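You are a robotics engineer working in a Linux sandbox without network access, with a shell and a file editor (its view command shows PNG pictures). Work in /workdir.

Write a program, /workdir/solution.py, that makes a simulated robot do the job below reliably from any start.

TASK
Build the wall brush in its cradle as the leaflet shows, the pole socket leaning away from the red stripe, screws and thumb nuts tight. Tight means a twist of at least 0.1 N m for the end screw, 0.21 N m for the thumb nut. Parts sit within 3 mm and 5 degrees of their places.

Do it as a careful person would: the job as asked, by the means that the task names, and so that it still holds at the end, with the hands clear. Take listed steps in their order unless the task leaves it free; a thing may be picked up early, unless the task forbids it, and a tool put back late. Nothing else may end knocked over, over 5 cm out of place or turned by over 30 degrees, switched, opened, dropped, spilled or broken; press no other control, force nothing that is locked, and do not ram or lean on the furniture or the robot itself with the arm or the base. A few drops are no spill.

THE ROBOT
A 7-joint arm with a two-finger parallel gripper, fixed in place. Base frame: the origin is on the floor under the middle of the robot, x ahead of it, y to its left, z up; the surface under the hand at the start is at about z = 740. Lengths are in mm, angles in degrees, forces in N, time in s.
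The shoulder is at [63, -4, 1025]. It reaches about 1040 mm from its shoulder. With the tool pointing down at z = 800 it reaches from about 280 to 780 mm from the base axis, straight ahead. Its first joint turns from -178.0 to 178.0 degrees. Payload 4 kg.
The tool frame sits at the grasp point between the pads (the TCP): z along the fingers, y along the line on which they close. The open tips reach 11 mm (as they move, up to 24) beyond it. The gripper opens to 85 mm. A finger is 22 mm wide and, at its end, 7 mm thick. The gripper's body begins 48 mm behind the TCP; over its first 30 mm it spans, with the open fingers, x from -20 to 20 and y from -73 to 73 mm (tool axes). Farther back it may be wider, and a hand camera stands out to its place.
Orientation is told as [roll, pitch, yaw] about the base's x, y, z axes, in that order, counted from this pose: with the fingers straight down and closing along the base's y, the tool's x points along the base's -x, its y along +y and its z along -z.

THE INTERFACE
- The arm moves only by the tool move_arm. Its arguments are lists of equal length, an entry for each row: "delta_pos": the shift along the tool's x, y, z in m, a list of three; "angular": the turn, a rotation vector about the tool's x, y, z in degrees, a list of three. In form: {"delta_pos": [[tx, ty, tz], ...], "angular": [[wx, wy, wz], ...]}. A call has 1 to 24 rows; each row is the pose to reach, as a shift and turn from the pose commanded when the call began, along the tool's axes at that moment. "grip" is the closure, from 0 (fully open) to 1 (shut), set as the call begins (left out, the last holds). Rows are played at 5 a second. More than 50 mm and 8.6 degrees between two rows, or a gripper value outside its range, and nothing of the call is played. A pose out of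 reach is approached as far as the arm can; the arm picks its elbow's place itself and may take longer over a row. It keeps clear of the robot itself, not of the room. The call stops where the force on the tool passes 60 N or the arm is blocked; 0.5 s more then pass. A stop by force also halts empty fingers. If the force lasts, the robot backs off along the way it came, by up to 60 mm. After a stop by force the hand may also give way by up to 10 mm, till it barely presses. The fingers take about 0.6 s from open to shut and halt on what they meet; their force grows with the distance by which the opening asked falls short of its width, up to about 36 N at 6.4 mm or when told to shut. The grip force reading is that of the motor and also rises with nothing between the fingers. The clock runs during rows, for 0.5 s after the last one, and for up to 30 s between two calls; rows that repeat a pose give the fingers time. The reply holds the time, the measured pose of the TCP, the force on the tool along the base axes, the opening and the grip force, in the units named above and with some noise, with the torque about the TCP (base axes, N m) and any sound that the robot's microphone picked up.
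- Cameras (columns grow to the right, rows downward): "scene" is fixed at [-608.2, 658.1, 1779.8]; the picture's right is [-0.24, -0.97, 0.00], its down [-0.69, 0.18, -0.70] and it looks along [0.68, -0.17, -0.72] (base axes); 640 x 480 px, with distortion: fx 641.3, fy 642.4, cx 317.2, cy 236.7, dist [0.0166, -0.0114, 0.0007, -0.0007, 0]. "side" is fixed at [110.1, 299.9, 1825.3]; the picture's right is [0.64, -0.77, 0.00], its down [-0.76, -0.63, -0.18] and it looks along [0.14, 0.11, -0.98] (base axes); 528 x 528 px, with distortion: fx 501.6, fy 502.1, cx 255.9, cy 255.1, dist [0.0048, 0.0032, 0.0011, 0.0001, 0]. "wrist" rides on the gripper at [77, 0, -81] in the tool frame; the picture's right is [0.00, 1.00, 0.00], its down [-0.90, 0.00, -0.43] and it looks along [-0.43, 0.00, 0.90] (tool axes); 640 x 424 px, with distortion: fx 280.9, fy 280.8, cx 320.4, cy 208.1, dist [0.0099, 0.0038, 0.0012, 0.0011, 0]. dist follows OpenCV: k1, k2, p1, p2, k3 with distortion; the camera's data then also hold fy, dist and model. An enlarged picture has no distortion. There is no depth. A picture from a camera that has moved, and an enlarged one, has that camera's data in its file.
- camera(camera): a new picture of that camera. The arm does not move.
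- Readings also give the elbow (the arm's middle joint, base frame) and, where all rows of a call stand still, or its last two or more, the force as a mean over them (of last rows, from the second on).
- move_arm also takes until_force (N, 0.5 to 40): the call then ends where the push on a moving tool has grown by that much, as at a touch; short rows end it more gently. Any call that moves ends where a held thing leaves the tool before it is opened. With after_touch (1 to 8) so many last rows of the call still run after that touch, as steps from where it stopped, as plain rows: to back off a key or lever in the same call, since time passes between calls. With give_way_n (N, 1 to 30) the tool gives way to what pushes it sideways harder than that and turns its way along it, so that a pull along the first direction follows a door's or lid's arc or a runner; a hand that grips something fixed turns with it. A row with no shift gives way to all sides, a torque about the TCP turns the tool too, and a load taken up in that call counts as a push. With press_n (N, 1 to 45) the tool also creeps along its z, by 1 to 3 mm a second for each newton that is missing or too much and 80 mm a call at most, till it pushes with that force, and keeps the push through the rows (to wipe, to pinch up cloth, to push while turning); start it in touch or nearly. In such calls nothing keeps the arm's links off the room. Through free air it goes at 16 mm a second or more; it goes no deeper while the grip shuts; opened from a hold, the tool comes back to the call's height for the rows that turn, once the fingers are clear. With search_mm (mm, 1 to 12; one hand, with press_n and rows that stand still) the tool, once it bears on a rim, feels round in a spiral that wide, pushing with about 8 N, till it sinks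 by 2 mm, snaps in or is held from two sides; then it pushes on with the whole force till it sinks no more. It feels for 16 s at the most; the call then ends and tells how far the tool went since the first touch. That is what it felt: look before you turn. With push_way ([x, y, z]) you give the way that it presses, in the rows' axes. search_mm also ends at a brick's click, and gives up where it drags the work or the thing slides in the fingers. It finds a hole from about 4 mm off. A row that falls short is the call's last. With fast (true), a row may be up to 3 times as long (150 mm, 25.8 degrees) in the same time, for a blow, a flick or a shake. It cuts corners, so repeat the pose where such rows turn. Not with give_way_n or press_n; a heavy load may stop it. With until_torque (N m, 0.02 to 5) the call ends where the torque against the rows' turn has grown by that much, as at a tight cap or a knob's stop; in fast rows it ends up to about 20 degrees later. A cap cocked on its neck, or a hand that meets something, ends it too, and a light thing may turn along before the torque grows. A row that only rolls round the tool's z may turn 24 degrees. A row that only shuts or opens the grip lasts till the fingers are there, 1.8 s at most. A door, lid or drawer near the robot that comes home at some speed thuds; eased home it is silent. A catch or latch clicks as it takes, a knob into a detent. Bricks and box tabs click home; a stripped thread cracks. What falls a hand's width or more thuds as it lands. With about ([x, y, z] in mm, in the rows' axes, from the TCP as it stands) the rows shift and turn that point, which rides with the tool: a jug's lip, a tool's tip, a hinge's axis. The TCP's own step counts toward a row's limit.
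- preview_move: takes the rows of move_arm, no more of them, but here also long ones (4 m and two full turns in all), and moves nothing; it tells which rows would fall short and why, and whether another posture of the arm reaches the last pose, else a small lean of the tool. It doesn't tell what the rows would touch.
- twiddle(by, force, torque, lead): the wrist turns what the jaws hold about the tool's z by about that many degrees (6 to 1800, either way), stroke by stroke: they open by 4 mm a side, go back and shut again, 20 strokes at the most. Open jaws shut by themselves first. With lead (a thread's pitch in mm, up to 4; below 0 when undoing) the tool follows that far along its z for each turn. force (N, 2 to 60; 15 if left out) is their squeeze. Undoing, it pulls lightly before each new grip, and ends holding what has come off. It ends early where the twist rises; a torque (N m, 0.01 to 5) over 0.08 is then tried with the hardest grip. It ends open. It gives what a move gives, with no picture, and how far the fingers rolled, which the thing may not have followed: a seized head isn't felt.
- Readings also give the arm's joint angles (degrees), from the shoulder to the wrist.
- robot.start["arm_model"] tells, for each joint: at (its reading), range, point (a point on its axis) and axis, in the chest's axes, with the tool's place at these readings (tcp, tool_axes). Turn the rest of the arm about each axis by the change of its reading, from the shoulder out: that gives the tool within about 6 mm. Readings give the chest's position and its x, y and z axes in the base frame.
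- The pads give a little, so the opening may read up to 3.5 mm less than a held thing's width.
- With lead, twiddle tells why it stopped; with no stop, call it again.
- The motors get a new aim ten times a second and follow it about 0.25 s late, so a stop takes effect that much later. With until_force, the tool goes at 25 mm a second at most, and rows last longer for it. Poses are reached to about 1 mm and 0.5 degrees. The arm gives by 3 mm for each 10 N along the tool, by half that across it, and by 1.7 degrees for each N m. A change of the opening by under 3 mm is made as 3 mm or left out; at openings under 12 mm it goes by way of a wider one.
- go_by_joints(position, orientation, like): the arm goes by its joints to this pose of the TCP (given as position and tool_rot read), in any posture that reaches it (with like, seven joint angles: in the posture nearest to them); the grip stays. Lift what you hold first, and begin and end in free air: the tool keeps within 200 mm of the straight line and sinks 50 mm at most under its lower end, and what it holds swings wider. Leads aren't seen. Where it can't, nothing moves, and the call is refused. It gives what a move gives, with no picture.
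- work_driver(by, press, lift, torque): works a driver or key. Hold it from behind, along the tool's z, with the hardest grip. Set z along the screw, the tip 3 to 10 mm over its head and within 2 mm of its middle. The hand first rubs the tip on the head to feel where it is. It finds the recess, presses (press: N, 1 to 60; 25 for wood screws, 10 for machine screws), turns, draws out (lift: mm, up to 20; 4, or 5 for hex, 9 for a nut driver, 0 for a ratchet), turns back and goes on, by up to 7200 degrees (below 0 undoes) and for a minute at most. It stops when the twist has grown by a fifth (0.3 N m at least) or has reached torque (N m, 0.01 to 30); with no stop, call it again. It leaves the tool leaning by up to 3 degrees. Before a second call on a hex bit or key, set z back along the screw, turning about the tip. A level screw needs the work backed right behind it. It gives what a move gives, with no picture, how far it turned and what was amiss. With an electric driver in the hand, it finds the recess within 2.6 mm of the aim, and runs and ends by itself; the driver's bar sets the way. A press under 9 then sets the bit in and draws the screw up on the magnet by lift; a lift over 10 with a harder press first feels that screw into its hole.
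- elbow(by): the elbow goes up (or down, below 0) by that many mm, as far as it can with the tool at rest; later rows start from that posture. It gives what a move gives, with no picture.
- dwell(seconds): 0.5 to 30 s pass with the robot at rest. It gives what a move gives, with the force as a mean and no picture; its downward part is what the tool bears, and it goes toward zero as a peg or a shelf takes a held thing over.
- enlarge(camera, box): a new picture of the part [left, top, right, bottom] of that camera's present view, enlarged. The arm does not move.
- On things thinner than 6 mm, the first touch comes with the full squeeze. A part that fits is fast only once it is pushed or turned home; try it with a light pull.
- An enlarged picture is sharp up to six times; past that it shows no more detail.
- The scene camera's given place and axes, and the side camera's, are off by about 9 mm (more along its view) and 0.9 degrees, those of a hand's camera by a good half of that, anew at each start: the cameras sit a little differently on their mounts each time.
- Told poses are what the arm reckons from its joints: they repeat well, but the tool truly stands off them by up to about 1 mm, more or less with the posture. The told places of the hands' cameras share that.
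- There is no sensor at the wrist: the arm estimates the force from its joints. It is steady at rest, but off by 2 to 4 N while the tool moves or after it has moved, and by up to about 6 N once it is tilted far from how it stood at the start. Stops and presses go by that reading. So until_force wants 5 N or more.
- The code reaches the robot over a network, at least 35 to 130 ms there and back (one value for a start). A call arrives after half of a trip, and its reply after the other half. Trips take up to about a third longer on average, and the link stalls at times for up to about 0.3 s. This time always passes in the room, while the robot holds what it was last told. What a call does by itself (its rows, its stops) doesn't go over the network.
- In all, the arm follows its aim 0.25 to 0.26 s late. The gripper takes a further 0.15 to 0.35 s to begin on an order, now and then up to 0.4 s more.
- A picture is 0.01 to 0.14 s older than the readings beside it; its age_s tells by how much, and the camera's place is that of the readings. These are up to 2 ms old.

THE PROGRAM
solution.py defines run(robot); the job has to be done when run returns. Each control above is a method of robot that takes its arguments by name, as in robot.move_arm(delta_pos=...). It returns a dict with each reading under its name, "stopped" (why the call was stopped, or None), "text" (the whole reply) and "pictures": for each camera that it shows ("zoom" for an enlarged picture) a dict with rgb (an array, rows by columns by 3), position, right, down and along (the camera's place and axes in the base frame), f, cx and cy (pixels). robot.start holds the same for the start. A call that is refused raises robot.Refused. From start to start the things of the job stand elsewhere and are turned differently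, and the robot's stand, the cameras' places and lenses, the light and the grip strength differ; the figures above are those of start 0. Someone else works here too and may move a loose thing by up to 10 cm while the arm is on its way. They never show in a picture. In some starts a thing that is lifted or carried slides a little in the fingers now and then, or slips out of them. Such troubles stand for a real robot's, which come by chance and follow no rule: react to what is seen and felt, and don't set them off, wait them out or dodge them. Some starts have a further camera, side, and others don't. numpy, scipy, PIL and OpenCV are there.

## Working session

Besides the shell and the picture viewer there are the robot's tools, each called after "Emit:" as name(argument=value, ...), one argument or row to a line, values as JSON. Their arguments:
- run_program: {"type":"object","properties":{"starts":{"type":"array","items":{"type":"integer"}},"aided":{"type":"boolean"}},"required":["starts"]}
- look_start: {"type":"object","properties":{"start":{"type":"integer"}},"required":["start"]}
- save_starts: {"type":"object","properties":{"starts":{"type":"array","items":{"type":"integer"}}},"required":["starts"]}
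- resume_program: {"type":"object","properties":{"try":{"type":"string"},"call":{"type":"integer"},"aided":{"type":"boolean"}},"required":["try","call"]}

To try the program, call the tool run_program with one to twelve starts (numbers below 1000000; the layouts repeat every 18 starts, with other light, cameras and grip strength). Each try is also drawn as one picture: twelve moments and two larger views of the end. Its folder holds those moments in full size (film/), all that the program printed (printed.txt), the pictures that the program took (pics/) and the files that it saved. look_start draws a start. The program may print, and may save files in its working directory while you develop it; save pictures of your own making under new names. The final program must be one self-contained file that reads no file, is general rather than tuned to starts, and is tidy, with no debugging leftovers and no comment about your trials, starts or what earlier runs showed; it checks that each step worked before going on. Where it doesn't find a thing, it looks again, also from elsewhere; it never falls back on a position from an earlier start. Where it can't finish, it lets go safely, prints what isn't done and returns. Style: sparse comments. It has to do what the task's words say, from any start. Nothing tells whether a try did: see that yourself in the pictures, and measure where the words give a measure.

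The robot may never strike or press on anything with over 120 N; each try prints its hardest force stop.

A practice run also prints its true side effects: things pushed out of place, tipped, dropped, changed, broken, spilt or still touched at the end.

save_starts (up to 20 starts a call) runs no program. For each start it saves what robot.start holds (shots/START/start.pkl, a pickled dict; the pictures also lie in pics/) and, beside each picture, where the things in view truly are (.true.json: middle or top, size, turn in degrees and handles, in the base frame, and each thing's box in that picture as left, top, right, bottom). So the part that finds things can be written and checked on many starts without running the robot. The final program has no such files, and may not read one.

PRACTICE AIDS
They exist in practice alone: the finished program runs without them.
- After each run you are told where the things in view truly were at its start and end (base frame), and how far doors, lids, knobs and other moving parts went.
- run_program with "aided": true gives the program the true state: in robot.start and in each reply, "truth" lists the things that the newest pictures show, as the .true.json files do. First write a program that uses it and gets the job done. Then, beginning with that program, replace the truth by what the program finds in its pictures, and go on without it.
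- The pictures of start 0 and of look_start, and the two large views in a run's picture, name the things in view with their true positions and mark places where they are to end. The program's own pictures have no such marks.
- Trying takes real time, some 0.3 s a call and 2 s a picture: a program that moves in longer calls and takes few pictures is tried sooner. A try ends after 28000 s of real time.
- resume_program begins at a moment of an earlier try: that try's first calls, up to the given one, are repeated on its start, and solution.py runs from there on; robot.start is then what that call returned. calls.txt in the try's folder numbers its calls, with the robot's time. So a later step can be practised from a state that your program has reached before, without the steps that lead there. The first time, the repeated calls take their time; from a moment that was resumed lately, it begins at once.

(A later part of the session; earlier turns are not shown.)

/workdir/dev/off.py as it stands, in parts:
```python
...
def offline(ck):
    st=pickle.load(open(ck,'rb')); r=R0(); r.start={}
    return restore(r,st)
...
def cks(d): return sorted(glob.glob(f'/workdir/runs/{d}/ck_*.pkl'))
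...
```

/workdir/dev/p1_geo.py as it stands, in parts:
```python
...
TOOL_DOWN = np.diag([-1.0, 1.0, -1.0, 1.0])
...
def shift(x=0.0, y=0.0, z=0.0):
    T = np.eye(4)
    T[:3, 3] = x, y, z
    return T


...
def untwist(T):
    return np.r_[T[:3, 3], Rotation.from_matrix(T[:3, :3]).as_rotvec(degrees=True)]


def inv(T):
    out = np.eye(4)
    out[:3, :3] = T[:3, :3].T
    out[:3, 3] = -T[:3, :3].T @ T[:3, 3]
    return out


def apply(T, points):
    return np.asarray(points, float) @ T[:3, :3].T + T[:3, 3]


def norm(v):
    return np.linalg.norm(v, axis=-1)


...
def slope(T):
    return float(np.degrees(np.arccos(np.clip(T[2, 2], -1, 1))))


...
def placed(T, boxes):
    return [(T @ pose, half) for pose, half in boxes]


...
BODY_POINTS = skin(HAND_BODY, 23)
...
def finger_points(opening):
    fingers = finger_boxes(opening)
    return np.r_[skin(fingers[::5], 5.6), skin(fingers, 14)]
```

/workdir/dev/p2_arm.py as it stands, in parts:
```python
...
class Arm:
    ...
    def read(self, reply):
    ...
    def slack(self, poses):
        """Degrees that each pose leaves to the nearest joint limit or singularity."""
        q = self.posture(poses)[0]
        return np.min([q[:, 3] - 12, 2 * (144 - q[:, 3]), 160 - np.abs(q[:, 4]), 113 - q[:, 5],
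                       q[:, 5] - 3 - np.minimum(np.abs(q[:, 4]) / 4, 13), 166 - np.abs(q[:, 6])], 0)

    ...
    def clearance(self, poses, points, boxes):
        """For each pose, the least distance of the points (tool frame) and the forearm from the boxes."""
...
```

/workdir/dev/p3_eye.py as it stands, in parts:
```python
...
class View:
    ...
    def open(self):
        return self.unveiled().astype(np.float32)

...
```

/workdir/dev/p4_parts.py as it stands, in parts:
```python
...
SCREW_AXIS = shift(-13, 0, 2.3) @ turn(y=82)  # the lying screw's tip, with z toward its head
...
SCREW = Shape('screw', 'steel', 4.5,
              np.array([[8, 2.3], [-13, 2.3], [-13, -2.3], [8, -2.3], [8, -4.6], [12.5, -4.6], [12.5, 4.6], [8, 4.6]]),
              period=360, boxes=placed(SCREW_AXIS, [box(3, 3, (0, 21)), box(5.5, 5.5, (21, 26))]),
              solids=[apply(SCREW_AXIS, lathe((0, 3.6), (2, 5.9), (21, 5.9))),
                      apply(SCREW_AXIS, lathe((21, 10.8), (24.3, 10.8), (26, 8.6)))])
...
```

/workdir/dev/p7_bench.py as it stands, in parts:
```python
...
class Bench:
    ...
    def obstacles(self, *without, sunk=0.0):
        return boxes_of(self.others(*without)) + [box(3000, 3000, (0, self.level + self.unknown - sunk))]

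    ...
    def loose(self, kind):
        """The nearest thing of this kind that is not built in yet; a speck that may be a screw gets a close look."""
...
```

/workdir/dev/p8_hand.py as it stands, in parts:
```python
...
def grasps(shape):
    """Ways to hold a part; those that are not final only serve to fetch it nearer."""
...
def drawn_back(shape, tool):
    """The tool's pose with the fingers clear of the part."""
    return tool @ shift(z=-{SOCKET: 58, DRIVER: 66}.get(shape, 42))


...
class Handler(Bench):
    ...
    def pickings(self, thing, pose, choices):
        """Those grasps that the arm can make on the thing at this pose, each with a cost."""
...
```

```bash
cd /workdir; cat dev/p9_job.py; cat dev/mock.py; cat dev/off.py
```

```text
# ---------------------------------------------------------------- the job

BLOCKS = (WHITE, BLACK, YELLOW, BLACK, WHITE)
SCREW_TWIST, NUT_TWIST = 0.24, 0.32
HEAD_LOOSE, HEAD_TIGHT, SCREW_PITCH, RECESS = 9.0, 3.9, 1.0, 3.4
NUT_START, NUT_TRAVEL, NUT_PITCH, STROKE = 30.5, 7.5, 1.25, 75.0


class Job(Handler):
    def __init__(self, robot):
        super().__init__(robot)
        self.tight, self.hand_clear = set(), False

    def built(self, shape, x=0):
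        """The part that is built in at this place along the cradle, or None."""
        return next((thing for thing in self.things if thing.shape is shape and thing.built
                     and abs(apply(inv(self.cradle.pose), thing.place)[0] - x) < 20), None)

    def remeasure(self, thing, around=None):
        """Fits a built part afresh from where the hand is; True if it is in its place."""
        view = self.view_of(thing.shape, thing.pose) if around is None else self.eye.look(around)
        veils = boxes_of(self.others(thing, self.cradle))
        if self.held:
            veils += placed(self.arm.pose @ self.in_hand, self.held.shape.boxes)
        pose, share = fit(thing.shape, thing.pose, [view], (2, 2, 0.05, 0.02, 0.02, 0.6), (4, 2, 1, 0.6), veils)
        note('remeasure', thing.shape.name, share, untwist(inv(thing.pose) @ pose), err(thing.shape, pose), show=(view, thing.shape, pose))  #dev
        found = share > (0.6 if thing.shape is BACK else 0.4) and np.less(gap(pose, thing.pose), (5, 4)).all()
        if found:
            thing.pose = pose
        return found

    def confirm(self, check, thing):
        """Makes the check from here, and if it fails, from two other places."""
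        for skip in (0, 12):
            if check(thing):
                return True
            self.travel(self.vantage(thing.place, 230, skip))
        return check(thing)

    def build_in(self, pose):
        thing = self.release(pose)
        if not self.confirm(self.remeasure, thing):
            raise Trouble(f'the {thing.shape.name} is not seen in its place')
        thing.built = True

    def lay_frame(self):
        place = self.cradle.pose @ shift(z=LEDGE)
        target = self.take(FRAME, turned(FRAME, place))
        self.travel(self.tool_for(shift(z=26) @ target))
        self.check_hold()
        self.seat(target, 12)
        self.build_in(place)

    def set_block(self, shape, x):
        frame, window = self.built(FRAME), shift(x, 0, FRAME.top - 38)
        target = self.take(shape, turned(shape, frame.pose @ window))
        self.travel(self.tool_for(shift(z=62) @ target))
        self.arm.line(self.tool_for(shift(z=50) @ target))
        self.check_hold()
        self.remeasure(frame, surround(apply(frame.pose, [x, 0, FRAME.top]), 80))
        target = alike(shape, frame.pose @ window, target)
        self.arm.settle(self.tool_for(shift(z=42) @ target), 0.9)
        if self.arm.line(self.tool_for(shift(z=19) @ target), step=3, until_force=8) and self.feel_in(target, 6) > 24:
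            raise Trouble('the bristles missed the window')
        self.seat(target, 17, 8)  # the fingers reach below the cap, so it slides the last bit by itself
        self.build_in(target)

    def lay_back(self):
        place = self.built(FRAME).pose @ shift(z=FRAME.top)
        target = self.take(BACK, turned(BACK, place))
        self.travel(self.tool_for(shift(z=30) @ target))
        self.check_hold()
        self.seat(target, 13)
        self.build_in(place)
        self.travel(self.vantage(place[:3, 3], 280))
        self.remeasure(self.built(BACK))

    def find_head(self, head):
        """Measures where a screw's head stands; False if there is none."""
        view = self.eye.look(surround(head.place, 20))
        veils = placed(self.arm.pose @ self.in_hand, self.held.shape.boxes) if self.held else ()
        pose, mark = snug(HEAD, head.pose, view, (3, 3, 0, 0, 0, 0), veils)
        note('head', mark, untwist(inv(head.pose) @ pose), show=(view, HEAD, pose))  #dev
        if mark > 0.5:
            head.pose = pose
        return mark > 0.5

    def find_hole(self, hole):
        """Where the hole shows between the fingers that hold a screw over it."""
        view = self.eye.look(surround(hole[:3, 3], 16))
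        seen, mark = snug(HOLE, hole, view, (3.5, 3.5, 0, 0, 0, 0), placed(view.tool @ self.in_hand, SCREW.boxes))
        note('hole', mark, untwist(inv(hole) @ seen)[:2], 'ahead', (seen - hole)[:3, 3] @ unit(view.tool[:3, 2] * [1, 1, 0]), show=(view, HOLE, seen))  #dev
        return seen if mark > 0.45 else hole

    def stand_screw(self, x):
        hole = self.built(BACK).pose @ shift(x, 0, BACK.top)
        head = hole @ shift(z=HEAD_LOOSE)
        fell_in = self.count(SCREW) < 2 and self.misses(SCREW, hole) and self.confirm(self.find_head, Thing(HEAD, head))
        if not fell_in:
            screw = self.insert_screw(hole)
            if not self.confirm(self.find_head, Thing(HEAD, head)):
                self.sought = screw
                raise Trouble('the screw does not stand in its hole')
            self.things.remove(screw)
        self.things.append(Thing(HEAD, head, built=True))

    def insert_screw(self, hole):
        arm = self.arm
        target = self.take(SCREW, turned(SCREW, hole @ shift(z=-4) @ inv(SCREW_AXIS)))
        self.travel(self.tool_for(shift(z=36) @ target))
        self.check_hold()
        for ahead in (0, -1.7, 1.7, -3.2, 3.2, 0):
            arm.line(self.tool_for(shift(z=15) @ target), step=8)
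            self.check_hold()
            aim = shift(*ahead * np.cross(UP, arm.pose[:3, 1])) @ self.find_hole(hole)
            place = alike(SCREW, aim @ shift(z=-8) @ inv(SCREW_AXIS), target)
            arm.settle(self.tool_for(shift(z=13) @ place), 0.5, (self.in_hand @ SCREW_AXIS)[:3, 3])
            if self.lower(place) < 1.8:
                break
        else:
            if self.feel_in(place, 4) > 1.8:
                raise Trouble('the screw did not go into its hole')
        return self.release(place)

    def poised(self, point):
        """The tool straight down with the bit's tip at the point and the last joint wound back for a stroke."""
        poses = [tool_pose(point, yaw) @ shift(*-self.in_hand[:3, 3]) for yaw in range(0, 360, 10)]
        return poses[np.abs(self.arm.posture(poses)[0][:, 6] - 130).argmin()]

    def turn_screw(self, head):
        """One stroke, in steps that get short near the end; tells if the bit kept its recess and the twist rose."""
        arm, tip, start = self.arm, self.in_hand[:3, 3], self.poised(head.place + 3 * UP)
        home = self.built(BACK).place[2] + BACK.top + HEAD_TIGHT
        arm.settle(start, 0.5, tip)
        arm.line(shift(z=-8) @ start, step=1, until_force=5)
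        turned, firm, seated, idle = 0.0, 0, False, np.median(arm.twists)
        while firm == 1 or (firm == 0 and turned < (270 if seated else 90)):
            step = 12.0 if firm else 90.0 if head.place[2] > home + 1.6 else 22.5
            arm.roll(step, 8, about=tip.tolist(), press_n=7)
            turned += step
            seated = abs((arm.pose @ self.in_hand)[2, 3] + RECESS - head.place[2]) < 1.6
            note('step', step, (arm.pose @ self.in_hand)[:3, 3] - head.place, head.place[2] - home, arm.force, arm.twists[-1] - idle, idle)  #dev
            head.pose[2, 3] = max(head.place[2] - seated * SCREW_PITCH * step / 360, home)
            wanted = SCREW_TWIST + 0.15 * (head.place[2] > home + 0.4)
            firm = firm + 1 if seated and arm.twists[-1] - idle > wanted else 0
        self.draw_bit(turned)
        return seated, firm > 1

    def draw_bit(self, turned):
        """Slackens the bit within its play as it rises, since under twist it clings and lifts the brush."""
        arm, rows = self.arm, [(0, -6), (0, -6), (3, -6), (6, -4), (8, -7), (10, -4), (16, -6), (24, -6)]
        arm.play([shift(z=z) @ arm.pose @ turn(z=angle) for z, angle in rows])
        arm.roll(6 - turned, 23)
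        arm.raise_elbow()

    def drive_screw(self, x):
        back, head = self.built(BACK), self.built(HEAD, x)
        if not self.held:
            self.take(DRIVER, turned(DRIVER, shift(z=20) @ head.pose))
        self.travel(self.poised(head.place + 32 * UP))
        seated = False
        for _ in range(16):
            if not seated:
                self.gauge_driver(apply(back.pose, [x - 23 * np.sign(x), 0, BACK.top]))
            self.arm.line(self.poised(head.place + 18 * UP))
            self.sight_bit()
            if norm(self.in_hand[:2, 3]) > 8:
                raise Trouble('the screwdriver sits askew in the fingers')
            if not self.find_head(head):
                if not self.confirm(self.find_head, head):
                    head.shape, head.built = SCREW, False
                    raise Trouble('the screw is not in its hole')
                self.travel(self.poised(head.place + 18 * UP))
            seated, tight = self.turn_screw(head)
            if tight:
                return self.tight.add(x)
        raise Trouble('the screw did not come tight')

    def driver_stowed(self):
        return any(thing.shape is DRIVER for thing in self.others())

    def stow_driver(self):
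        if self.held:
            self.put_away()
        elif self.loose(DRIVER).shape is not DRIVER:
            self.go_for(self.loose(DRIVER), [])

    def check_brush(self):
        """A brush that has ridden up on the cradle counts as a loose back, so that it is laid in again."""
        back = self.built(BACK)
        self.travel(self.vantage(back.place, 280))
        veils, edge = boxes_of(self.others(back, self.cradle)), BACK.edges[:, :3]
        pose, share = refine(BACK, back.pose, [self.view_of(BACK, back.pose)], veils, LEANING)
        rise = (apply(pose, edge) - apply(back.pose, edge))[:, 2].max()
        note('brush', share, rise, untwist(inv(back.pose) @ pose), show=(self.eye.last, BACK, pose))  #dev
        if (share > 0.6 and rise > 5.5) or not self.confirm(self.remeasure, back):
            back.pose, back.built = pose, False
            raise Trouble('the brush does not sit in its cradle')
        return back

    def set_socket(self):
        back = self.check_brush()
        self.take(SOCKET, [back.pose @ shift(z=BACK.top)])
        self.travel(self.tool_for(back.pose @ shift(z=BACK.top + 42)))
        self.check_hold()
        self.remeasure(back)
        self.seat(back.pose @ shift(z=BACK.top), 25)
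        self.build_in(back.pose @ shift(z=BACK.top))

    def stroke_start(self, x, sunk=0.0):
        """The tool's pose on a nut, such that a stroke from there clears the socket's tube."""
        nut, spin = self.built(BACK).pose @ shift(x, 0, NUT_START), 55 if x < 0 else 200
        return shift(z=-sunk) @ min((nut @ pinch(28, 6, spin + side, 0) for side in (0, 180)),
                                    key=lambda pose: abs(self.arm.posture(pose @ turn(z=STROKE / 2))[0][0, 6]))

    def stroke(self, start, squeeze=15, torque=NUT_TWIST, by=STROKE):
        """Turns a nut by one stroke and rolls back; returns how far that draws it down and whether the twist rose."""
        arm = self.arm
        reply = arm.call('twiddle', by=by, force=squeeze, torque=torque, lead=NUT_PITCH)
        arm.asked = arm.opening
        arm.line(start, spin=8)
        return reply['fingers rolled'] / 360 * NUT_PITCH, 'twist' in (reply['stopped'] or '')

    def find_nut(self, nut):
        """Measures how high a nut sits on its stud; False if it is not there."""
        view = self.view_of(NUT, nut.pose)
        pose, share = fit(NUT, nut.pose, [view], (0.5, 0.5, 5, 0.02, 0.02, 0))
        note('nut', share, untwist(inv(nut.pose) @ pose), err(NUT, pose), show=(view, NUT, pose))  #dev
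        if share > 0.3:
            nut.pose = shift(z=pose[2, 3] - nut.place[2]) @ nut.pose
        return share > 0.3

    def confirm_nut(self, nut):
        """Lifts the hand off the nut and returns how far the nut is down."""
        self.arm.line(shift(z=30) @ self.arm.pose, step=8)
        if not self.confirm(self.find_nut, nut):
            nut.built, self.sought = False, nut
            raise Trouble('the thumb nut is not on its stud')
        return self.sunk(nut)

    def sunk(self, nut):
        return self.built(BACK).place[2] + NUT_START - nut.place[2]

    def start_nut(self, x):
        back = self.built(BACK)

        def target():
            return shift(*apply(back.pose, [x, 0, NUT_START])) @ turn(z=heading(self.stroke_start(x) @ self.in_hand))

        self.take(NUT, turned(NUT, back.pose @ shift(x, 0, NUT_START)))
        self.travel(self.tool_for(shift(z=32) @ target()))
        self.check_hold()
        self.remeasure(back)
        self.seat(target(), 10)
        nut = self.held
        nut.pose, nut.built, self.held, self.arm.load = target(), True, None, None
        self.stroke(self.arm.pose)
        self.confirm_nut(nut)

    def tighten_nut(self, x):
        arm, nut = self.arm, self.built(NUT, x)
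        sunk, firm = np.clip(self.sunk(nut), 0, NUT_TRAVEL), 0
        if gap(arm.pose, shift(z=30) @ self.stroke_start(x, sunk))[0] > 8:
            arm.grip(44)
            self.travel(shift(z=30) @ self.stroke_start(x, sunk))
        arm.line(shift(z=22) @ self.stroke_start(x, sunk))
        if arm.line(self.stroke_start(x, sunk), step=4, until_force=9):
            raise Trouble('the fingers met something at the thumb nut')
        for _ in range(44):
            drawn, rose = self.stroke(self.stroke_start(x, sunk), 15 if sunk < NUT_TRAVEL - 0.5 else 45)
            sunk, firm = min(sunk + drawn, NUT_TRAVEL), firm + 1 if rose else 0
            if firm == 2:
                self.stroke(self.stroke_start(x, sunk), 45, NUT_TWIST + 0.15, 30)
                break
        nut.pose = shift(z=self.sunk(nut) - sunk) @ nut.pose
        if self.confirm_nut(nut) < NUT_TRAVEL / 2 or firm < 2:
            raise Trouble('the thumb nut is not tight on the socket')
        self.tight.add(x)

    def stand_back(self):
        self.travel(self.vantage(self.built(BACK).place, 330))
        self.hand_clear = True

    def steps_left(self):
        """The steps that are not done, in their order, each as its name, its method and the method's arguments."""
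        steps = [(self.cradle, 'finding the cradle', self.get_bearings),
                 (self.built(FRAME), 'the frame', self.lay_frame)]
        steps += [(self.built(shape, x), f'the {shape.name} at {x} mm', self.set_block, shape, x)
                  for shape, x in zip(BLOCKS, WINDOWS)]
        steps += [(self.built(BACK), 'the back', self.lay_back)]
        steps += [(self.built(HEAD, x), f'the screw at {x} mm', self.stand_screw, x) for x in SCREW_HOLES]
        steps += [(x in self.tight, f'tightening the screw at {x} mm', self.drive_screw, x) for x in SCREW_HOLES]
        steps += [(self.driver_stowed(), 'putting the screwdriver back', self.stow_driver),
                  (self.built(SOCKET), 'the socket', self.set_socket)]
        for x in STUDS:
            steps += [(self.built(NUT, x), f'the thumb nut at {x} mm', self.start_nut, x),
                      (x in self.tight, f'tightening the thumb nut at {x} mm', self.tighten_nut, x)]
        steps += [(self.hand_clear, 'taking the hand away', self.stand_back)]
        return [step for done, *step in steps if not done]

    def free_hand(self):
        """Recovers from a step that went wrong; as a last resort it lowers what it holds and lets go."""
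        for _ in range(4):
            try:
                return self.recover()
            except Exception as trouble:
                print(f'recovering: {trouble}')
                note('TROUBLE recovering', trouble, '' if isinstance(trouble, Trouble) else traceback.format_exc())  #dev
        if self.held:
            with contextlib.suppress(Trouble):
                self.arm.line(shift(z=self.level - self.arm.pose[2, 3]) @ self.arm.pose, step=5, until_force=8)
                self.release(self.arm.pose @ self.in_hand)

    def build(self):
        tries = collections.Counter()
        while self.steps_left():
            name, method, *arguments = self.steps_left()[0]
            tries[name] += 1
            if tries[name] > 9:
                return
            try:
                method(*arguments)
                stepped(self, name)  #dev
            except Exception as trouble:
                print(f'{name}: {trouble}')
                note('TROUBLE', name, trouble, '' if isinstance(trouble, Trouble) else traceback.format_exc())  #dev
                self.free_hand()
                stepped(self, 'recovery')  #dev


def run(robot):
    job = Job(robot)
    job.build()
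    left = [step[0] for step in job.steps_left()]
    print('Not done: ' + '; '.join(left) if left else 'The brush is built.')
# dry run of the whole job on a kinematic mock with perfect perception
__name__='x'
exec(open('/workdir/dev/lay.py').read())
import sys,traceback
LOG=[]
def note(*a,show=None):
    if str(a[0]).startswith('TROUBLE'): LOG.append(' '.join(map(str,a)))
def stepped(job,name): pass
def err(*a): return ''
_fit,_snug,_refine=fit,snug,refine
def fit(shape,pose,*a,**k): _fit(shape,pose,*a,**k); return pose,0.9
def snug(shape,pose,*a,**k): return pose,0.9
def refine(shape,pose,*a,**k): return pose,0.9
class Mock:
    Refused=type('Refused',(Exception,),{})
    def __init__(s,job): s.job=job; s.pose=job.arm.pose; s.w=85.; s.start=job.arm.robot.start; s.clock=0; s.turns=0; s.calls=0; s.minslack=99; s.q7=None
    def reply(s,**k):
        q,e=s.job.arm.posture(s.pose); s.calls+=1; s.clock+=0.6
        d=dict(position=s.pose[:3,3].tolist(),tool_rot=Rotation.from_matrix((s.pose@TOOL_DOWN)[:3,:3]).as_euler('xyz',degrees=True).tolist(),gripper_width=s.w,gripper_force=0,contact_force=[0,0,0],moment=[0,0,0.1],elbow=e[0],stopped=None,text='')
        d['joint angles']=q[0]; d.update(k); return d
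    def move_arm(s,delta_pos,angular,grip=None,**k):
        rows=[twist(np.r_[np.array(p)*1000,a]) for p,a in zip(delta_pos,angular)]
        for a,b in zip([np.eye(4)]+rows,rows):
            d,an=gap(a,b)
            if d>50 or an>(24 if d<1e-6 and abs(untwist(inv(a)@b)[3:5]).max()<1e-6 else 8.6): raise s.Refused(f'row too long {d:.1f} {an:.1f}')
        sl=s.job.arm.slack([s.pose@r for r in rows]).min()
        if sl<-6: LOG.append(f'slack {sl:.0f} in '+'>'.join(f.name for f in traceback.extract_stack()[-8:-3]))
        s.pose=s.pose@rows[-1]; s.clock+=0.2*len(rows)
        if k.get('until_force')==7: s.pose=shift(z=30)@s.pose; return s.reply(stopped='force')
        if k.get('until_force')==5 or k.get('press_n')==7:
            tip=(s.pose@s.job.in_hand)[:3,3]; h=min((t for t in s.job.things if t.shape is HEAD),key=lambda t:norm(t.place-tip))
            s.pose=shift(z=h.place[2]-3.4-tip[2])@s.pose
            if 'press_n' in k and h.place[2]<s.job.built(BACK).place[2]+19: return s.reply(moment=[0,0,0.6])
        if grip is not None: s.w=85*(1-grip) if grip<1 else s.width
        return s.reply()
    def elbow(s,by): return s.reply()
    def enlarge(s,camera,box):
        c=s.pose@s.job.eye.told_mount
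        pic=dict(rgb=np.full((424,640,3),100,np.uint8),position=c[:3,3],right=c[:3,0],down=c[:3,1],along=c[:3,2],f=281,cx=320,cy=212)
        return s.reply(pictures={'zoom':pic})
    def work_driver(s,**k):
        tip=(s.pose@s.job.in_hand)[2,3]; s.pose=shift(z=808-tip)@s.pose; s.clock+=140
        return s.reply(stopped='the twist has grown')
    def twiddle(s,by,**k):
        s.turns+=by; s.clock+=3; s.w=36
        if s.turns>2300:
            if by<50: s.turns=0
            return s.reply(stopped='the twist at the wrist rose',**{'fingers rolled':3})
        s.pose=s.pose@turn(z=by)@shift(z=by/360*1.25); return s.reply(**{'fingers rolled':by})
_pick=Handler.pick
def pick(self,thing,grasp): self.arm.robot.width=grasp.width; _pick(self,thing,grasp)
Handler.pick=pick
def mock(i,jig=0,seed=0,prep=None):
    job=layout(i,np.random.default_rng(i+100+seed),jig); job.middle=bearing(job.cradle.place-job.arm.shoulder); m=job.arm.robot=Mock(job); LOG.clear(); t=time.time()
    job.chart=lambda *a,**k:None
    def search(thing): LOG.append('search '+thing.shape.name)
    job.search=search
    if prep: prep(job)
    with contextlib.redirect_stdout(None): job.build()
    print(i,jig,[s[0] for s in job.steps_left()][:1],round(m.clock),m.calls,f'{time.time()-t:.0f}s',*[f'\n    {n}x {l[-500:]}' for l,n in collections.Counter(LOG).items()],flush=True)
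    return job
if len(sys.argv)>1:
    for i in map(int,sys.argv[2:]): mock(i,int(sys.argv[1]))
import os; os.chdir('/tmp')
exec(open('/workdir/dev/load.py').read())
exec(open('/workdir/dev/devrun.py').read())
class R0:
    start={}; Refused=Exception
def offline(ck):
    st=pickle.load(open(ck,'rb')); r=R0(); r.start={}
    return restore(r,st)
def note(*a,show=None): print(*a)

import json
def picture(job,f,opening,tool):
    m=json.load(open(f[:-4]+'.json')); m['rgb']=cv2.imread(f)[...,::-1]; return View(job.eye,m,tool,opening)
def drawsil(v,items,crop=None):
    im=np.clip(v.colours[...,::-1],0,255).astype(np.uint8).copy()
    for sh,T,col in items:
        for p in v.project(apply(T,contour(v,sh,T)[0])): cv2.circle(im,(int(round(p[0]*16)),int(round(p[1]*16))),9,col,-1,cv2.LINE_AA,4)
    if crop:
        c=v.project(items[0][1][:3,3]); k=scale_at(v,items[0][1][:3,3])*crop/160
        im=cv2.warpAffine(im,np.array([[k,0,c[0]-160*k],[0,k,c[1]-160*k]]),(320,320),flags=cv2.WARP_INVERSE_MAP|cv2.INTER_LINEAR)
    return im
def zooms(d): return sorted(glob.glob(f'/workdir/runs/{d}/pics/*_zoom.png'),key=lambda f:int(os.path.basename(f).split('_')[0]))
def shots(d,job):
    """{call number: View} of a try"""
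    calls=[int(l.split()[0].rstrip('.:')) for l in open(f'/workdir/runs/{d}/calls.txt') if 'enlarge' in l]
    w={int(l.split()[0]):float(l.split(' w')[-1].split()[0]) for l in (x.split(' q[')[0] for x in open(f'/workdir/runs/{d}/moves.txt'))}
    P={}
    for l in open(f'/workdir/runs/{d}/moves.txt'):
        m=re.search(r'-> (\[.*?\]) (\[.*?\])',l); T=shift(*eval(m[1])); T[:3,:3]=Rotation.from_euler('xyz',eval(m[2]),degrees=True).as_matrix(); P[int(l.split()[0])]=T@TOOL_DOWN
    class D(dict):
        def __missing__(s,n): k=max(k for k in w if k<=n); return picture(job,s.files[n],w[k],P[k])
    o=D(); o.files=dict(list(zip(calls[::-1],zooms(d)[::-1]))[::-1]); return o
def tile(ims,cols,scale=1,out='/tmp/m.png'):
    ims=[cv2.resize(i,None,fx=scale,fy=scale,interpolation=cv2.INTER_AREA) for i in ims]
    h,w=max(i.shape[0] for i in ims),max(i.shape[1] for i in ims)
    ims=[np.pad(i,((0,h-i.shape[0]),(0,w-i.shape[1]),(0,0))) for i in ims]; ims+=[ims[0]*0]*(-len(ims)%cols)
    cv2.imwrite(out,np.vstack([np.hstack(ims[i:i+cols]) for i in range(0,len(ims),cols)]))
def cks(d): return sorted(glob.glob(f'/workdir/runs/{d}/ck_*.pkl'))
import glob
Eye.last=None
```

```bash
cd /workdir; cat > /tmp/t47.py <<'E'
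exec(open('/workdir/dev/off.py').read())
def note(*a,show=None): pass
print(cks('043_start141'))
job=offline([c for c in cks('043_start141') if '0226' in c][0]); t=job.loose(SCREW); print(t.shape.name,apply(inv(job.cradle.pose),t.place), untwist(inv(job.cradle.pose)@t.pose), slope(t.pose))
print('tip',apply(inv(job.cradle.pose)@t.pose@SCREW_AXIS,[[0,0,0],[0,0,26]]))
print('dist from shoulder',norm((t.place-job.arm.shoulder)[:2]))
ch=grasps(SCREW); arm=job.arm
boxes=placed(shift(z=-3), job.obstacles(t, sunk=10))
rows=[]
for g in ch:
    tools=np.array([t.pose@g.pose, drawn_back(SCREW,t.pose@g.pose)])
    sl=arm.slack(tools).min()
    ap=[tools[0],tools[0]@shift(z=-20),tools[1]]
    rows.append((arm.clearance(ap,finger_points(g.width+4),boxes).min(), arm.clearance(ap,BODY_POINTS,boxes).min()-5, sl, g.width, untwist(g.pose@TOOL_DOWN).round(1)))
rows.sort(key=lambda r:-min(r[0],r[1],r[2]))
for r in rows[:25]: print(r)
print(len(job.pickings(t,t.pose,ch)))
E
timeout 300 python3 /tmp/t47.py; cat dev/p2_arm.py | sed -n 1,228p
```

```text
['/workdir/runs/043_start141/ck_0034_1.pkl', '/workdir/runs/043_start141/ck_0057_2.pkl', '/workdir/runs/043_start141/ck_0079_3.pkl', '/workdir/runs/043_start141/ck_0101_4.pkl', '/workdir/runs/043_start141/ck_0122_5.pkl', '/workdir/runs/043_start141/ck_0144_6.pkl', '/workdir/runs/043_start141/ck_0185_7.pkl', '/workdir/runs/043_start141/ck_0209_8.pkl', '/workdir/runs/043_start141/ck_0226_9.pkl', '/workdir/runs/043_start141/ck_0231_10.pkl', '/workdir/runs/043_start141/ck_0236_11.pkl', '/workdir/runs/043_start141/ck_0247_12.pkl', '/workdir/runs/043_start141/ck_0258_13.pkl']
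screw [-78.2  48.4  -0. ] [-78.2  48.4  -0.   -0.   -0.  -58.7] 0.0
tip [[-84.9  59.5   2.3]
 [-71.5  37.5   5.9]]
dist from shoulder 624.7512689064134
(np.float32(0.83950764), np.float32(14.462484), np.float64(14.799139962654866), 5.2, array([-20.2,   0. ,  26.5,   0. , -12. ,   0. ]))
(np.float32(0.83950764), np.float32(14.462484), np.float64(7.064456398389268), 5.2, array([-20.2,   0. ,  26.5, -18.8,   0. , 179. ]))
(np.float32(0.5794678), np.float32(11.709099), np.float64(27.834141635323498), 5.2, array([-18.4,   0. ,  26. ,   0. ,  -8. ,   0. ]))
(np.float32(0.5794678), np.float32(11.709099), np.float64(7.630148669784603), 5.2, array([-18.4,   0. ,  26. , -12.6,   0. , 179.6]))
(np.float32(0.4630127), np.float32(9.700195), np.float64(37.72327045601567), 5.2, array([-16.6,   0. ,  25.4,   0. ,  -4. ,   0. ]))
(np.float32(0.4630127), np.float32(9.700195), np.float64(8.665350473781103), 5.2, array([-16.6,   0. ,  25.4,  -6.3,   0. , 179.9]))
(np.float32(0.10229492), np.float32(12.810221), np.float64(18.437399967794455), 5.2, array([-14.1,   0. ,  26.5,   0. , -12. ,   0. ]))
(np.float32(0.10229492), np.float32(12.810221), np.float64(7.111734030587513), 5.2, array([-14.1,   0. ,  26.5, -18.8,   0. , 179. ]))
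(np.float32(-1.0310669), np.float32(7.7232666), np.float64(46.070055490734795), 5.2, array([-15. ,   0. ,  24.7,   0. ,   0. ,   0. ]))
(np.float32(-1.0310669), np.float32(7.7232666), np.float64(10.192783701803904), 5.2, array([-15. ,   0. ,  24.7,   0. ,   0. , 180. ]))
(np.float32(-1.4108276), np.float32(11.296814), np.float64(30.355393665535516), 5.2, array([-12.3,   0. ,  26. ,   0. ,  -8. ,   0. ]))
(np.float32(-1.4108276), np.float32(11.296814), np.float64(7.743368417607769), 5.2, array([-12.3,   0. ,  26. , -12.6,   0. , 179.6]))
(np.float32(-2.687622), np.float32(3.9320068), np.float64(12.250626426136563), 5.2, array([-13.3,   0. ,  25.4,   6.3,  -0. , 179.9]))
(np.float32(-2.687622), np.float32(6.910034), np.float64(49.05206293641017), 5.2, array([-13.3,   0. ,  25.4,   0. ,   4. ,   0. ]))
(np.float32(-2.8735962), np.float32(-0.1759224), np.float64(15.075670429711494), 5.2, array([-11.6,   0. ,  26. ,  12.6,  -0. , 179.6]))
(np.float32(-2.8735962), np.float32(5.7299805), np.float64(41.27550958916812), 5.2, array([-11.6,   0. ,  26. ,   0. ,   8. ,   0. ]))
(np.float32(0.3661353), np.float32(15.011148), np.float64(-2.913598543132318), 5.2, array([-15.8,   0. ,  26.8,   0. , -16. ,   0. ]))
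(np.float32(0.3661353), np.float32(15.011148), np.float64(-2.913598543132318), 5.2, array([-15.8,   0. ,  26.8, -25.1,   0. , 178.2]))
(np.float32(-2.9385376), np.float32(9.700256), np.float64(39.75514826907107), 5.2, array([-10.6,   0. ,  25.4,   0. ,  -4. ,   0. ]))
(np.float32(-2.9385376), np.float32(9.700256), np.float64(8.831117696637051), 5.2, array([-10.6,   0. ,  25.4,  -6.3,   0. , 179.9]))
(np.float32(-3.5266113), np.float32(7.7233276), np.float64(47.81021670544704), 5.2, array([-9. ,  0. , 24.7,  0. ,  0. ,  0. ]))
(np.float32(-3.5266113), np.float32(7.7233276), np.float64(10.413190312484062), 5.2, array([ -9. ,   0. ,  24.7,   0. ,   0. , 180. ]))
(np.float32(-4.560791), np.float32(3.9793282), np.float64(12.532060131268395), 5.2, array([ -7.5,   0. ,  25.4,   6.3,  -0. , 179.9]))
(np.float32(-4.560791), np.float32(6.910095), np.float64(48.15908107936512), 5.2, array([-7.5,  0. , 25.4,  0. ,  4. ,  0. ]))
(np.float32(-5.639038), np.float32(7.9163456), np.float64(2.682410603146071), 11, array([ 10.6,   0. ,  27.1,   0. , -20. ,   0. ]))
0


# ---------------------------------------------------------------- the arm

class Arm:
    """Reads the robot, tells what it can reach and plays paths."""

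    def __init__(self, robot):
        self.robot, self.twists = robot, collections.deque(maxlen=24)
        self.read(robot.start)
        model = robot.start['arm_model']
        points = np.array(model['point']) + robot.start['chest position']
        self.shoulder = np.r_[points[0, :2], points[1, 2]]
        self.upper, self.fore = norm(points[3] - points[1]), norm(points[5] - points[3])
        self.hand = norm(np.array(model['tcp']) - model['point'][5])
        self.asked, self.load, self.bumped = self.opening, None, False

    def read(self, reply):
        self.reply = reply
        if reply.get('position') is not None:
            self.pose = shift(*reply['position'])
            self.pose[:3, :3] = Rotation.from_euler('xyz', reply['tool_rot'], degrees=True).as_matrix()
            self.pose = self.pose @ TOOL_DOWN
            self.opening = reply['gripper_width']
            self.force = np.array(reply['contact_force'])
            self.twists.append(reply['moment'][2])
            self.joints = np.array(reply['joint angles'])
            self.elbow = np.array(reply['elbow'])
        return reply

    def call(self, control, **arguments):
        try:
            reply = self.read(getattr(self.robot, control)(**arguments))
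        except self.robot.Refused as refusal:
            raise Trouble(f'{control} was refused: {refusal}')
        if self.load is not None and self.opening < self.load - 3.5:
            self.load = None
            raise Trouble('it slipped from the fingers')
        return reply

    def posture(self, poses):
        """Joint angles and elbow places for these poses, with the elbow at its highest."""
        poses = np.asarray(poses).reshape(-1, 4, 4)
        z, y = poses[:, :3, 2], poses[:, :3, 1]
        d = poses[:, :3, 3] - self.hand * z - self.shoulder
        a, b, length = self.upper, self.fore, norm(d)
        bend = np.arccos(np.clip((length ** 2 - a * a - b * b) / (2 * a * b), -1, 1))
        pitch = np.arccos(d[:, 2] / length) - np.arctan2(b * np.sin(bend), a + b * np.cos(bend))
        out = unit(d * [1, 1, 0])
        across = np.cross(UP, out)
        elbow = self.shoulder + a * (out * np.sin(pitch)[:, None] + UP * np.cos(pitch)[:, None])
        fore = out * np.sin(pitch + bend)[:, None] + UP * np.cos(pitch + bend)[:, None]
        hinge = unit(np.cross(fore, z))

        def between(u, v, axis):
            return np.arctan2((np.cross(u, v) * axis).sum(1), (u * v).sum(1))

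        angles = [np.radians(bearing(d)), pitch, 0 * pitch, bend, between(across, hinge, -fore),
                  between(fore, z, hinge), between(hinge, -y, -z)]
        return np.degrees(np.stack(angles, 1)), elbow

    def slack(self, poses):
        """Degrees that each pose leaves to the nearest joint limit or singularity."""
        q = self.posture(poses)[0]
        return np.min([q[:, 3] - 12, 2 * (144 - q[:, 3]), 160 - np.abs(q[:, 4]), 113 - q[:, 5],
                       q[:, 5] - 3 - np.minimum(np.abs(q[:, 4]) / 4, 13), 166 - np.abs(q[:, 6])], 0)

    def within_reach(self, pose):
        """The pose, drawn in or pushed out as far as the arm's length asks."""
        d = pose[:3, 3] - self.hand * pose[:3, 2] - self.shoulder
        spans = [self.upper ** 2 + self.fore ** 2 + 2 * self.upper * self.fore * np.cos(np.radians(bend))
                 for bend in (143, 12.5)]
        near, far = np.sqrt(np.maximum(np.array(spans) - d[2] ** 2, 1))
        radius = norm(d[:2])
        return shift(*(unit(d[:2]) * (np.clip(radius, near, far) - radius))) @ pose

    def raise_elbow(self):
        drop = self.posture(self.pose)[1][0, 2] - self.elbow[2]
        if drop > 6:
            self.call('elbow', by=float(drop + 5))

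    def play(self, poses, rest=1, **options):
        """One row for each pose; returns why the arm stopped, or None."""
        poses = list(poses) + [poses[-1]] * rest
        while poses:
            count = min(len(poses), 24)
            rows = np.array([untwist(inv(self.pose) @ pose) for pose in poses[:count]])
            far = np.flatnonzero(norm(rows[:, 3:]) > 100)
            count = far[0] if len(far) else count
            reply = self.call('move_arm', delta_pos=(rows[:count, :3] / 1000).tolist(),
                              angular=rows[:count, 3:].tolist(), **options)
            if reply['stopped']:
                return reply['stopped']
            if poses[count:] and np.greater(gap(self.pose, poses[count - 1]), (12, 2)).any():
                return 'a row fell short'
            poses = poses[count:]
        return None

    def line(self, goal, step=25.0, spin=6.0, **options):
        v = untwist(inv(self.pose) @ goal)
        count = int(np.ceil(max(norm(v[:3]) / step, norm(v[3:]) / spin, 1)))
        return self.play([self.pose @ twist(v * (i + 1) / count) for i in range(count)], **options)

    def settle(self, goal, within=0.5, point=(0, 0, 0)):
        """Brings this point of the tool to its place; very short moves are not followed, so each starts from above."""
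        if max(gap(self.pose, goal)) > 7:
            self.line(shift(z=4) @ goal, step=15)
        aim = goal
        for count in range(10):
            if self.play([shift(z=4) @ aim, aim]):
                raise Trouble('the hand met something')
            off, askew = apply(goal, point) - apply(self.pose, point), untwist(inv(self.pose) @ goal)[3:]
            if norm(off[:2]) < within * max(count / 4, 1) and norm(askew) < 0.7:
                return
            aim = shift(*0.7 * off) @ self.pose @ shift(*point) @ turn(*0.6 * askew) @ shift(*np.negative(point))

    def grip(self, opening):
        self.asked, self.load = opening, None
        self.play([self.pose], rest=4, grip=float(np.clip(1 - opening / 85, 0, 1)))

    def roll(self, by, step, **options):
        """Turns the hand about its z in rows of this step."""
        angles = np.linspace(0, by, int(np.ceil(abs(by) / step)) + 1)[1:]
        self.call('move_arm', delta_pos=[[0, 0, 0] for _ in angles],
                  angular=[[0, 0, float(angle)] for angle in angles], **options)

    def sweep(self, start, goal, laps=0):
        """Poses from start to goal, a row apart, turning the long way round if laps is not 0."""
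        (yaw0, lean0), (yaw1, lean1) = yaw_and_lean(start), yaw_and_lean(goal)
        spin, way = wrap(yaw1 - yaw0) + 360 * laps, goal[:3, 3] - start[:3, 3]
        count = int(np.ceil(max(norm(way) / 28, np.hypot(spin, norm(lean1 - lean0)) / 6, 1)))
        return [self.within_reach(tool_pose(start[:3, 3] + t * way, yaw0 + t * spin, lean0 + t * (lean1 - lean0)))
                for t in np.arange(1, count) / count] + [goal]

    def link(self, start, goal):
        """A sweep that the joints can follow, or None."""
        for laps in (0, 1, -1):
            path = self.sweep(start, goal, laps)
            q = self.posture([start] + path)[0]
            if self.slack(path).min() > min(-1, self.slack(start)[0] - 1) and np.abs(np.diff(q, axis=0)).max() < 40:
                return path
        return None

    def clearance(self, poses, points, boxes):
        """For each pose, the least distance of the points (tool frame) and the forearm from the boxes."""
        poses = np.asarray(poses).reshape(-1, 4, 4)
        wrist, elbow = poses[:, :3, 3] - self.hand * poses[:, :3, 2], self.posture(poses)[1]
        forearm = wrist[:, None] + np.linspace(0, 1, 7)[:, None] * (elbow - wrist)[:, None]
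        cloud = points @ poses[:, :3, :3].transpose(0, 2, 1) + poses[:, None, :3, 3]
        low, high = cloud.min((0, 1)), cloud.max((0, 1))
        near = [(pose, half) for pose, half in boxes
                if (np.abs(pose[:3, 3] - (low + high) / 2) - np.abs(pose[:3, :3]) @ half < (high - low) / 2 + 45).all()]
        return np.minimum(np.minimum(distance(cloud, near).min(1), distance(forearm, boxes).min(1) - 55), 45)

    def route(self, goal, points, boxes):
        """A free path to the goal: up, over and down, as low as it can be."""
        start = self.pose
        ends = self.clearance([start, goal], points, boxes)

        def free(path, margin):
            steps = np.array([start] + path)
            run = np.cumsum(norm(np.diff(steps[:, :3, 3], axis=0))
                            + 100 * norm(np.diff(steps[:, :3, :2], axis=0).reshape(-1, 6)))
            need = np.minimum(np.minimum(ends[0] - 2 + 0.2 * run, ends[1] - 2 + 0.2 * (run[-1] - run)), margin)
            return (self.clearance(path, points, boxes) >= need).all()

        def raised(pose, height):
            return self.within_reach(shift(z=max(height - pose[2, 3], 0)) @ pose)

        def candidates():
            yield 22, [goal]
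            base = max(start[2, 3], goal[2, 3])
            for margin, extra in itertools.product((22, 10), (0, 30, 60, 100, 150, 210, 280)):
                yield margin, [raised(start, base + extra), raised(goal, base + extra), goal]
            random = np.random.default_rng(0)
            for margin in np.linspace(22, 4, 300):
                height = base + random.uniform(0, 280)
                middle = (start[:3, 3] + goal[:3, 3]) / 2 + random.normal(0, 110, 3)
                via = tool_pose([*middle[:2], height], random.uniform(0, 360), random.normal(0, 14, 2))
                yield margin, [raised(start, random.uniform(start[2, 3], height)), self.within_reach(via),
                               raised(goal, random.uniform(goal[2, 3], height)), goal]

        for margin, stops in candidates():
            path = []
            for stop in stops:
                last = path[-1] if path else start
                leg = [] if path and max(gap(last, stop)) < 0.01 else self.link(last, stop)
                if leg is None:
                    break
                path += leg
            else:
                if free(path, margin):
                    return path
        raise Trouble('no free way was found')

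    def travel(self, goal, points, boxes):
        if self.joints[5] < 0:
            self.mend_posture()
        for _ in range(4):
            path = self.route(goal, points, boxes)
            while path:
                stopped = self.play(path[:14], rest=0 if path[14:] else 1)
                if stopped and 'force' in stopped:
                    self.bumped = True
                    raise Trouble('the hand met something on its way')
                self.raise_elbow()
                if stopped or gap(self.pose, path[:14][-1])[0] > 12:
                    break
                path = path[14:]
            if max(gap(self.pose, goal)) < 3:
                return
            self.mend_posture()
        raise Trouble('the arm did not get to its goal')

    def mend_posture(self):
        """If the joints have left the elbow-up posture that all plans assume, rises and brings them back to it."""
        if np.abs(self.posture(self.pose)[0][0] - self.joints).max() < 45:
            return
        height, outward = self.shoulder[2] + 60, bearing(self.pose[:3, 3] - self.shoulder)
        self.line(self.within_reach(shift(z=max(height - self.pose[2, 3], 1)) @ self.pose))
        poses = [tool_pose([*(self.shoulder[:2] + polar(radius, outward)), height], outward + spin)
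                 for radius in (500, 420, 580) for spin in (180, 110, 250)]
        for pose in poses:
            angles = Rotation.from_matrix((pose @ TOOL_DOWN)[:3, :3]).as_euler('xyz', degrees=True)
            with contextlib.suppress(Trouble):
                self.call('go_by_joints', position=pose[:3, 3].tolist(), orientation=angles.tolist(),
                          like=self.posture(pose)[0][0].tolist())
                return
```

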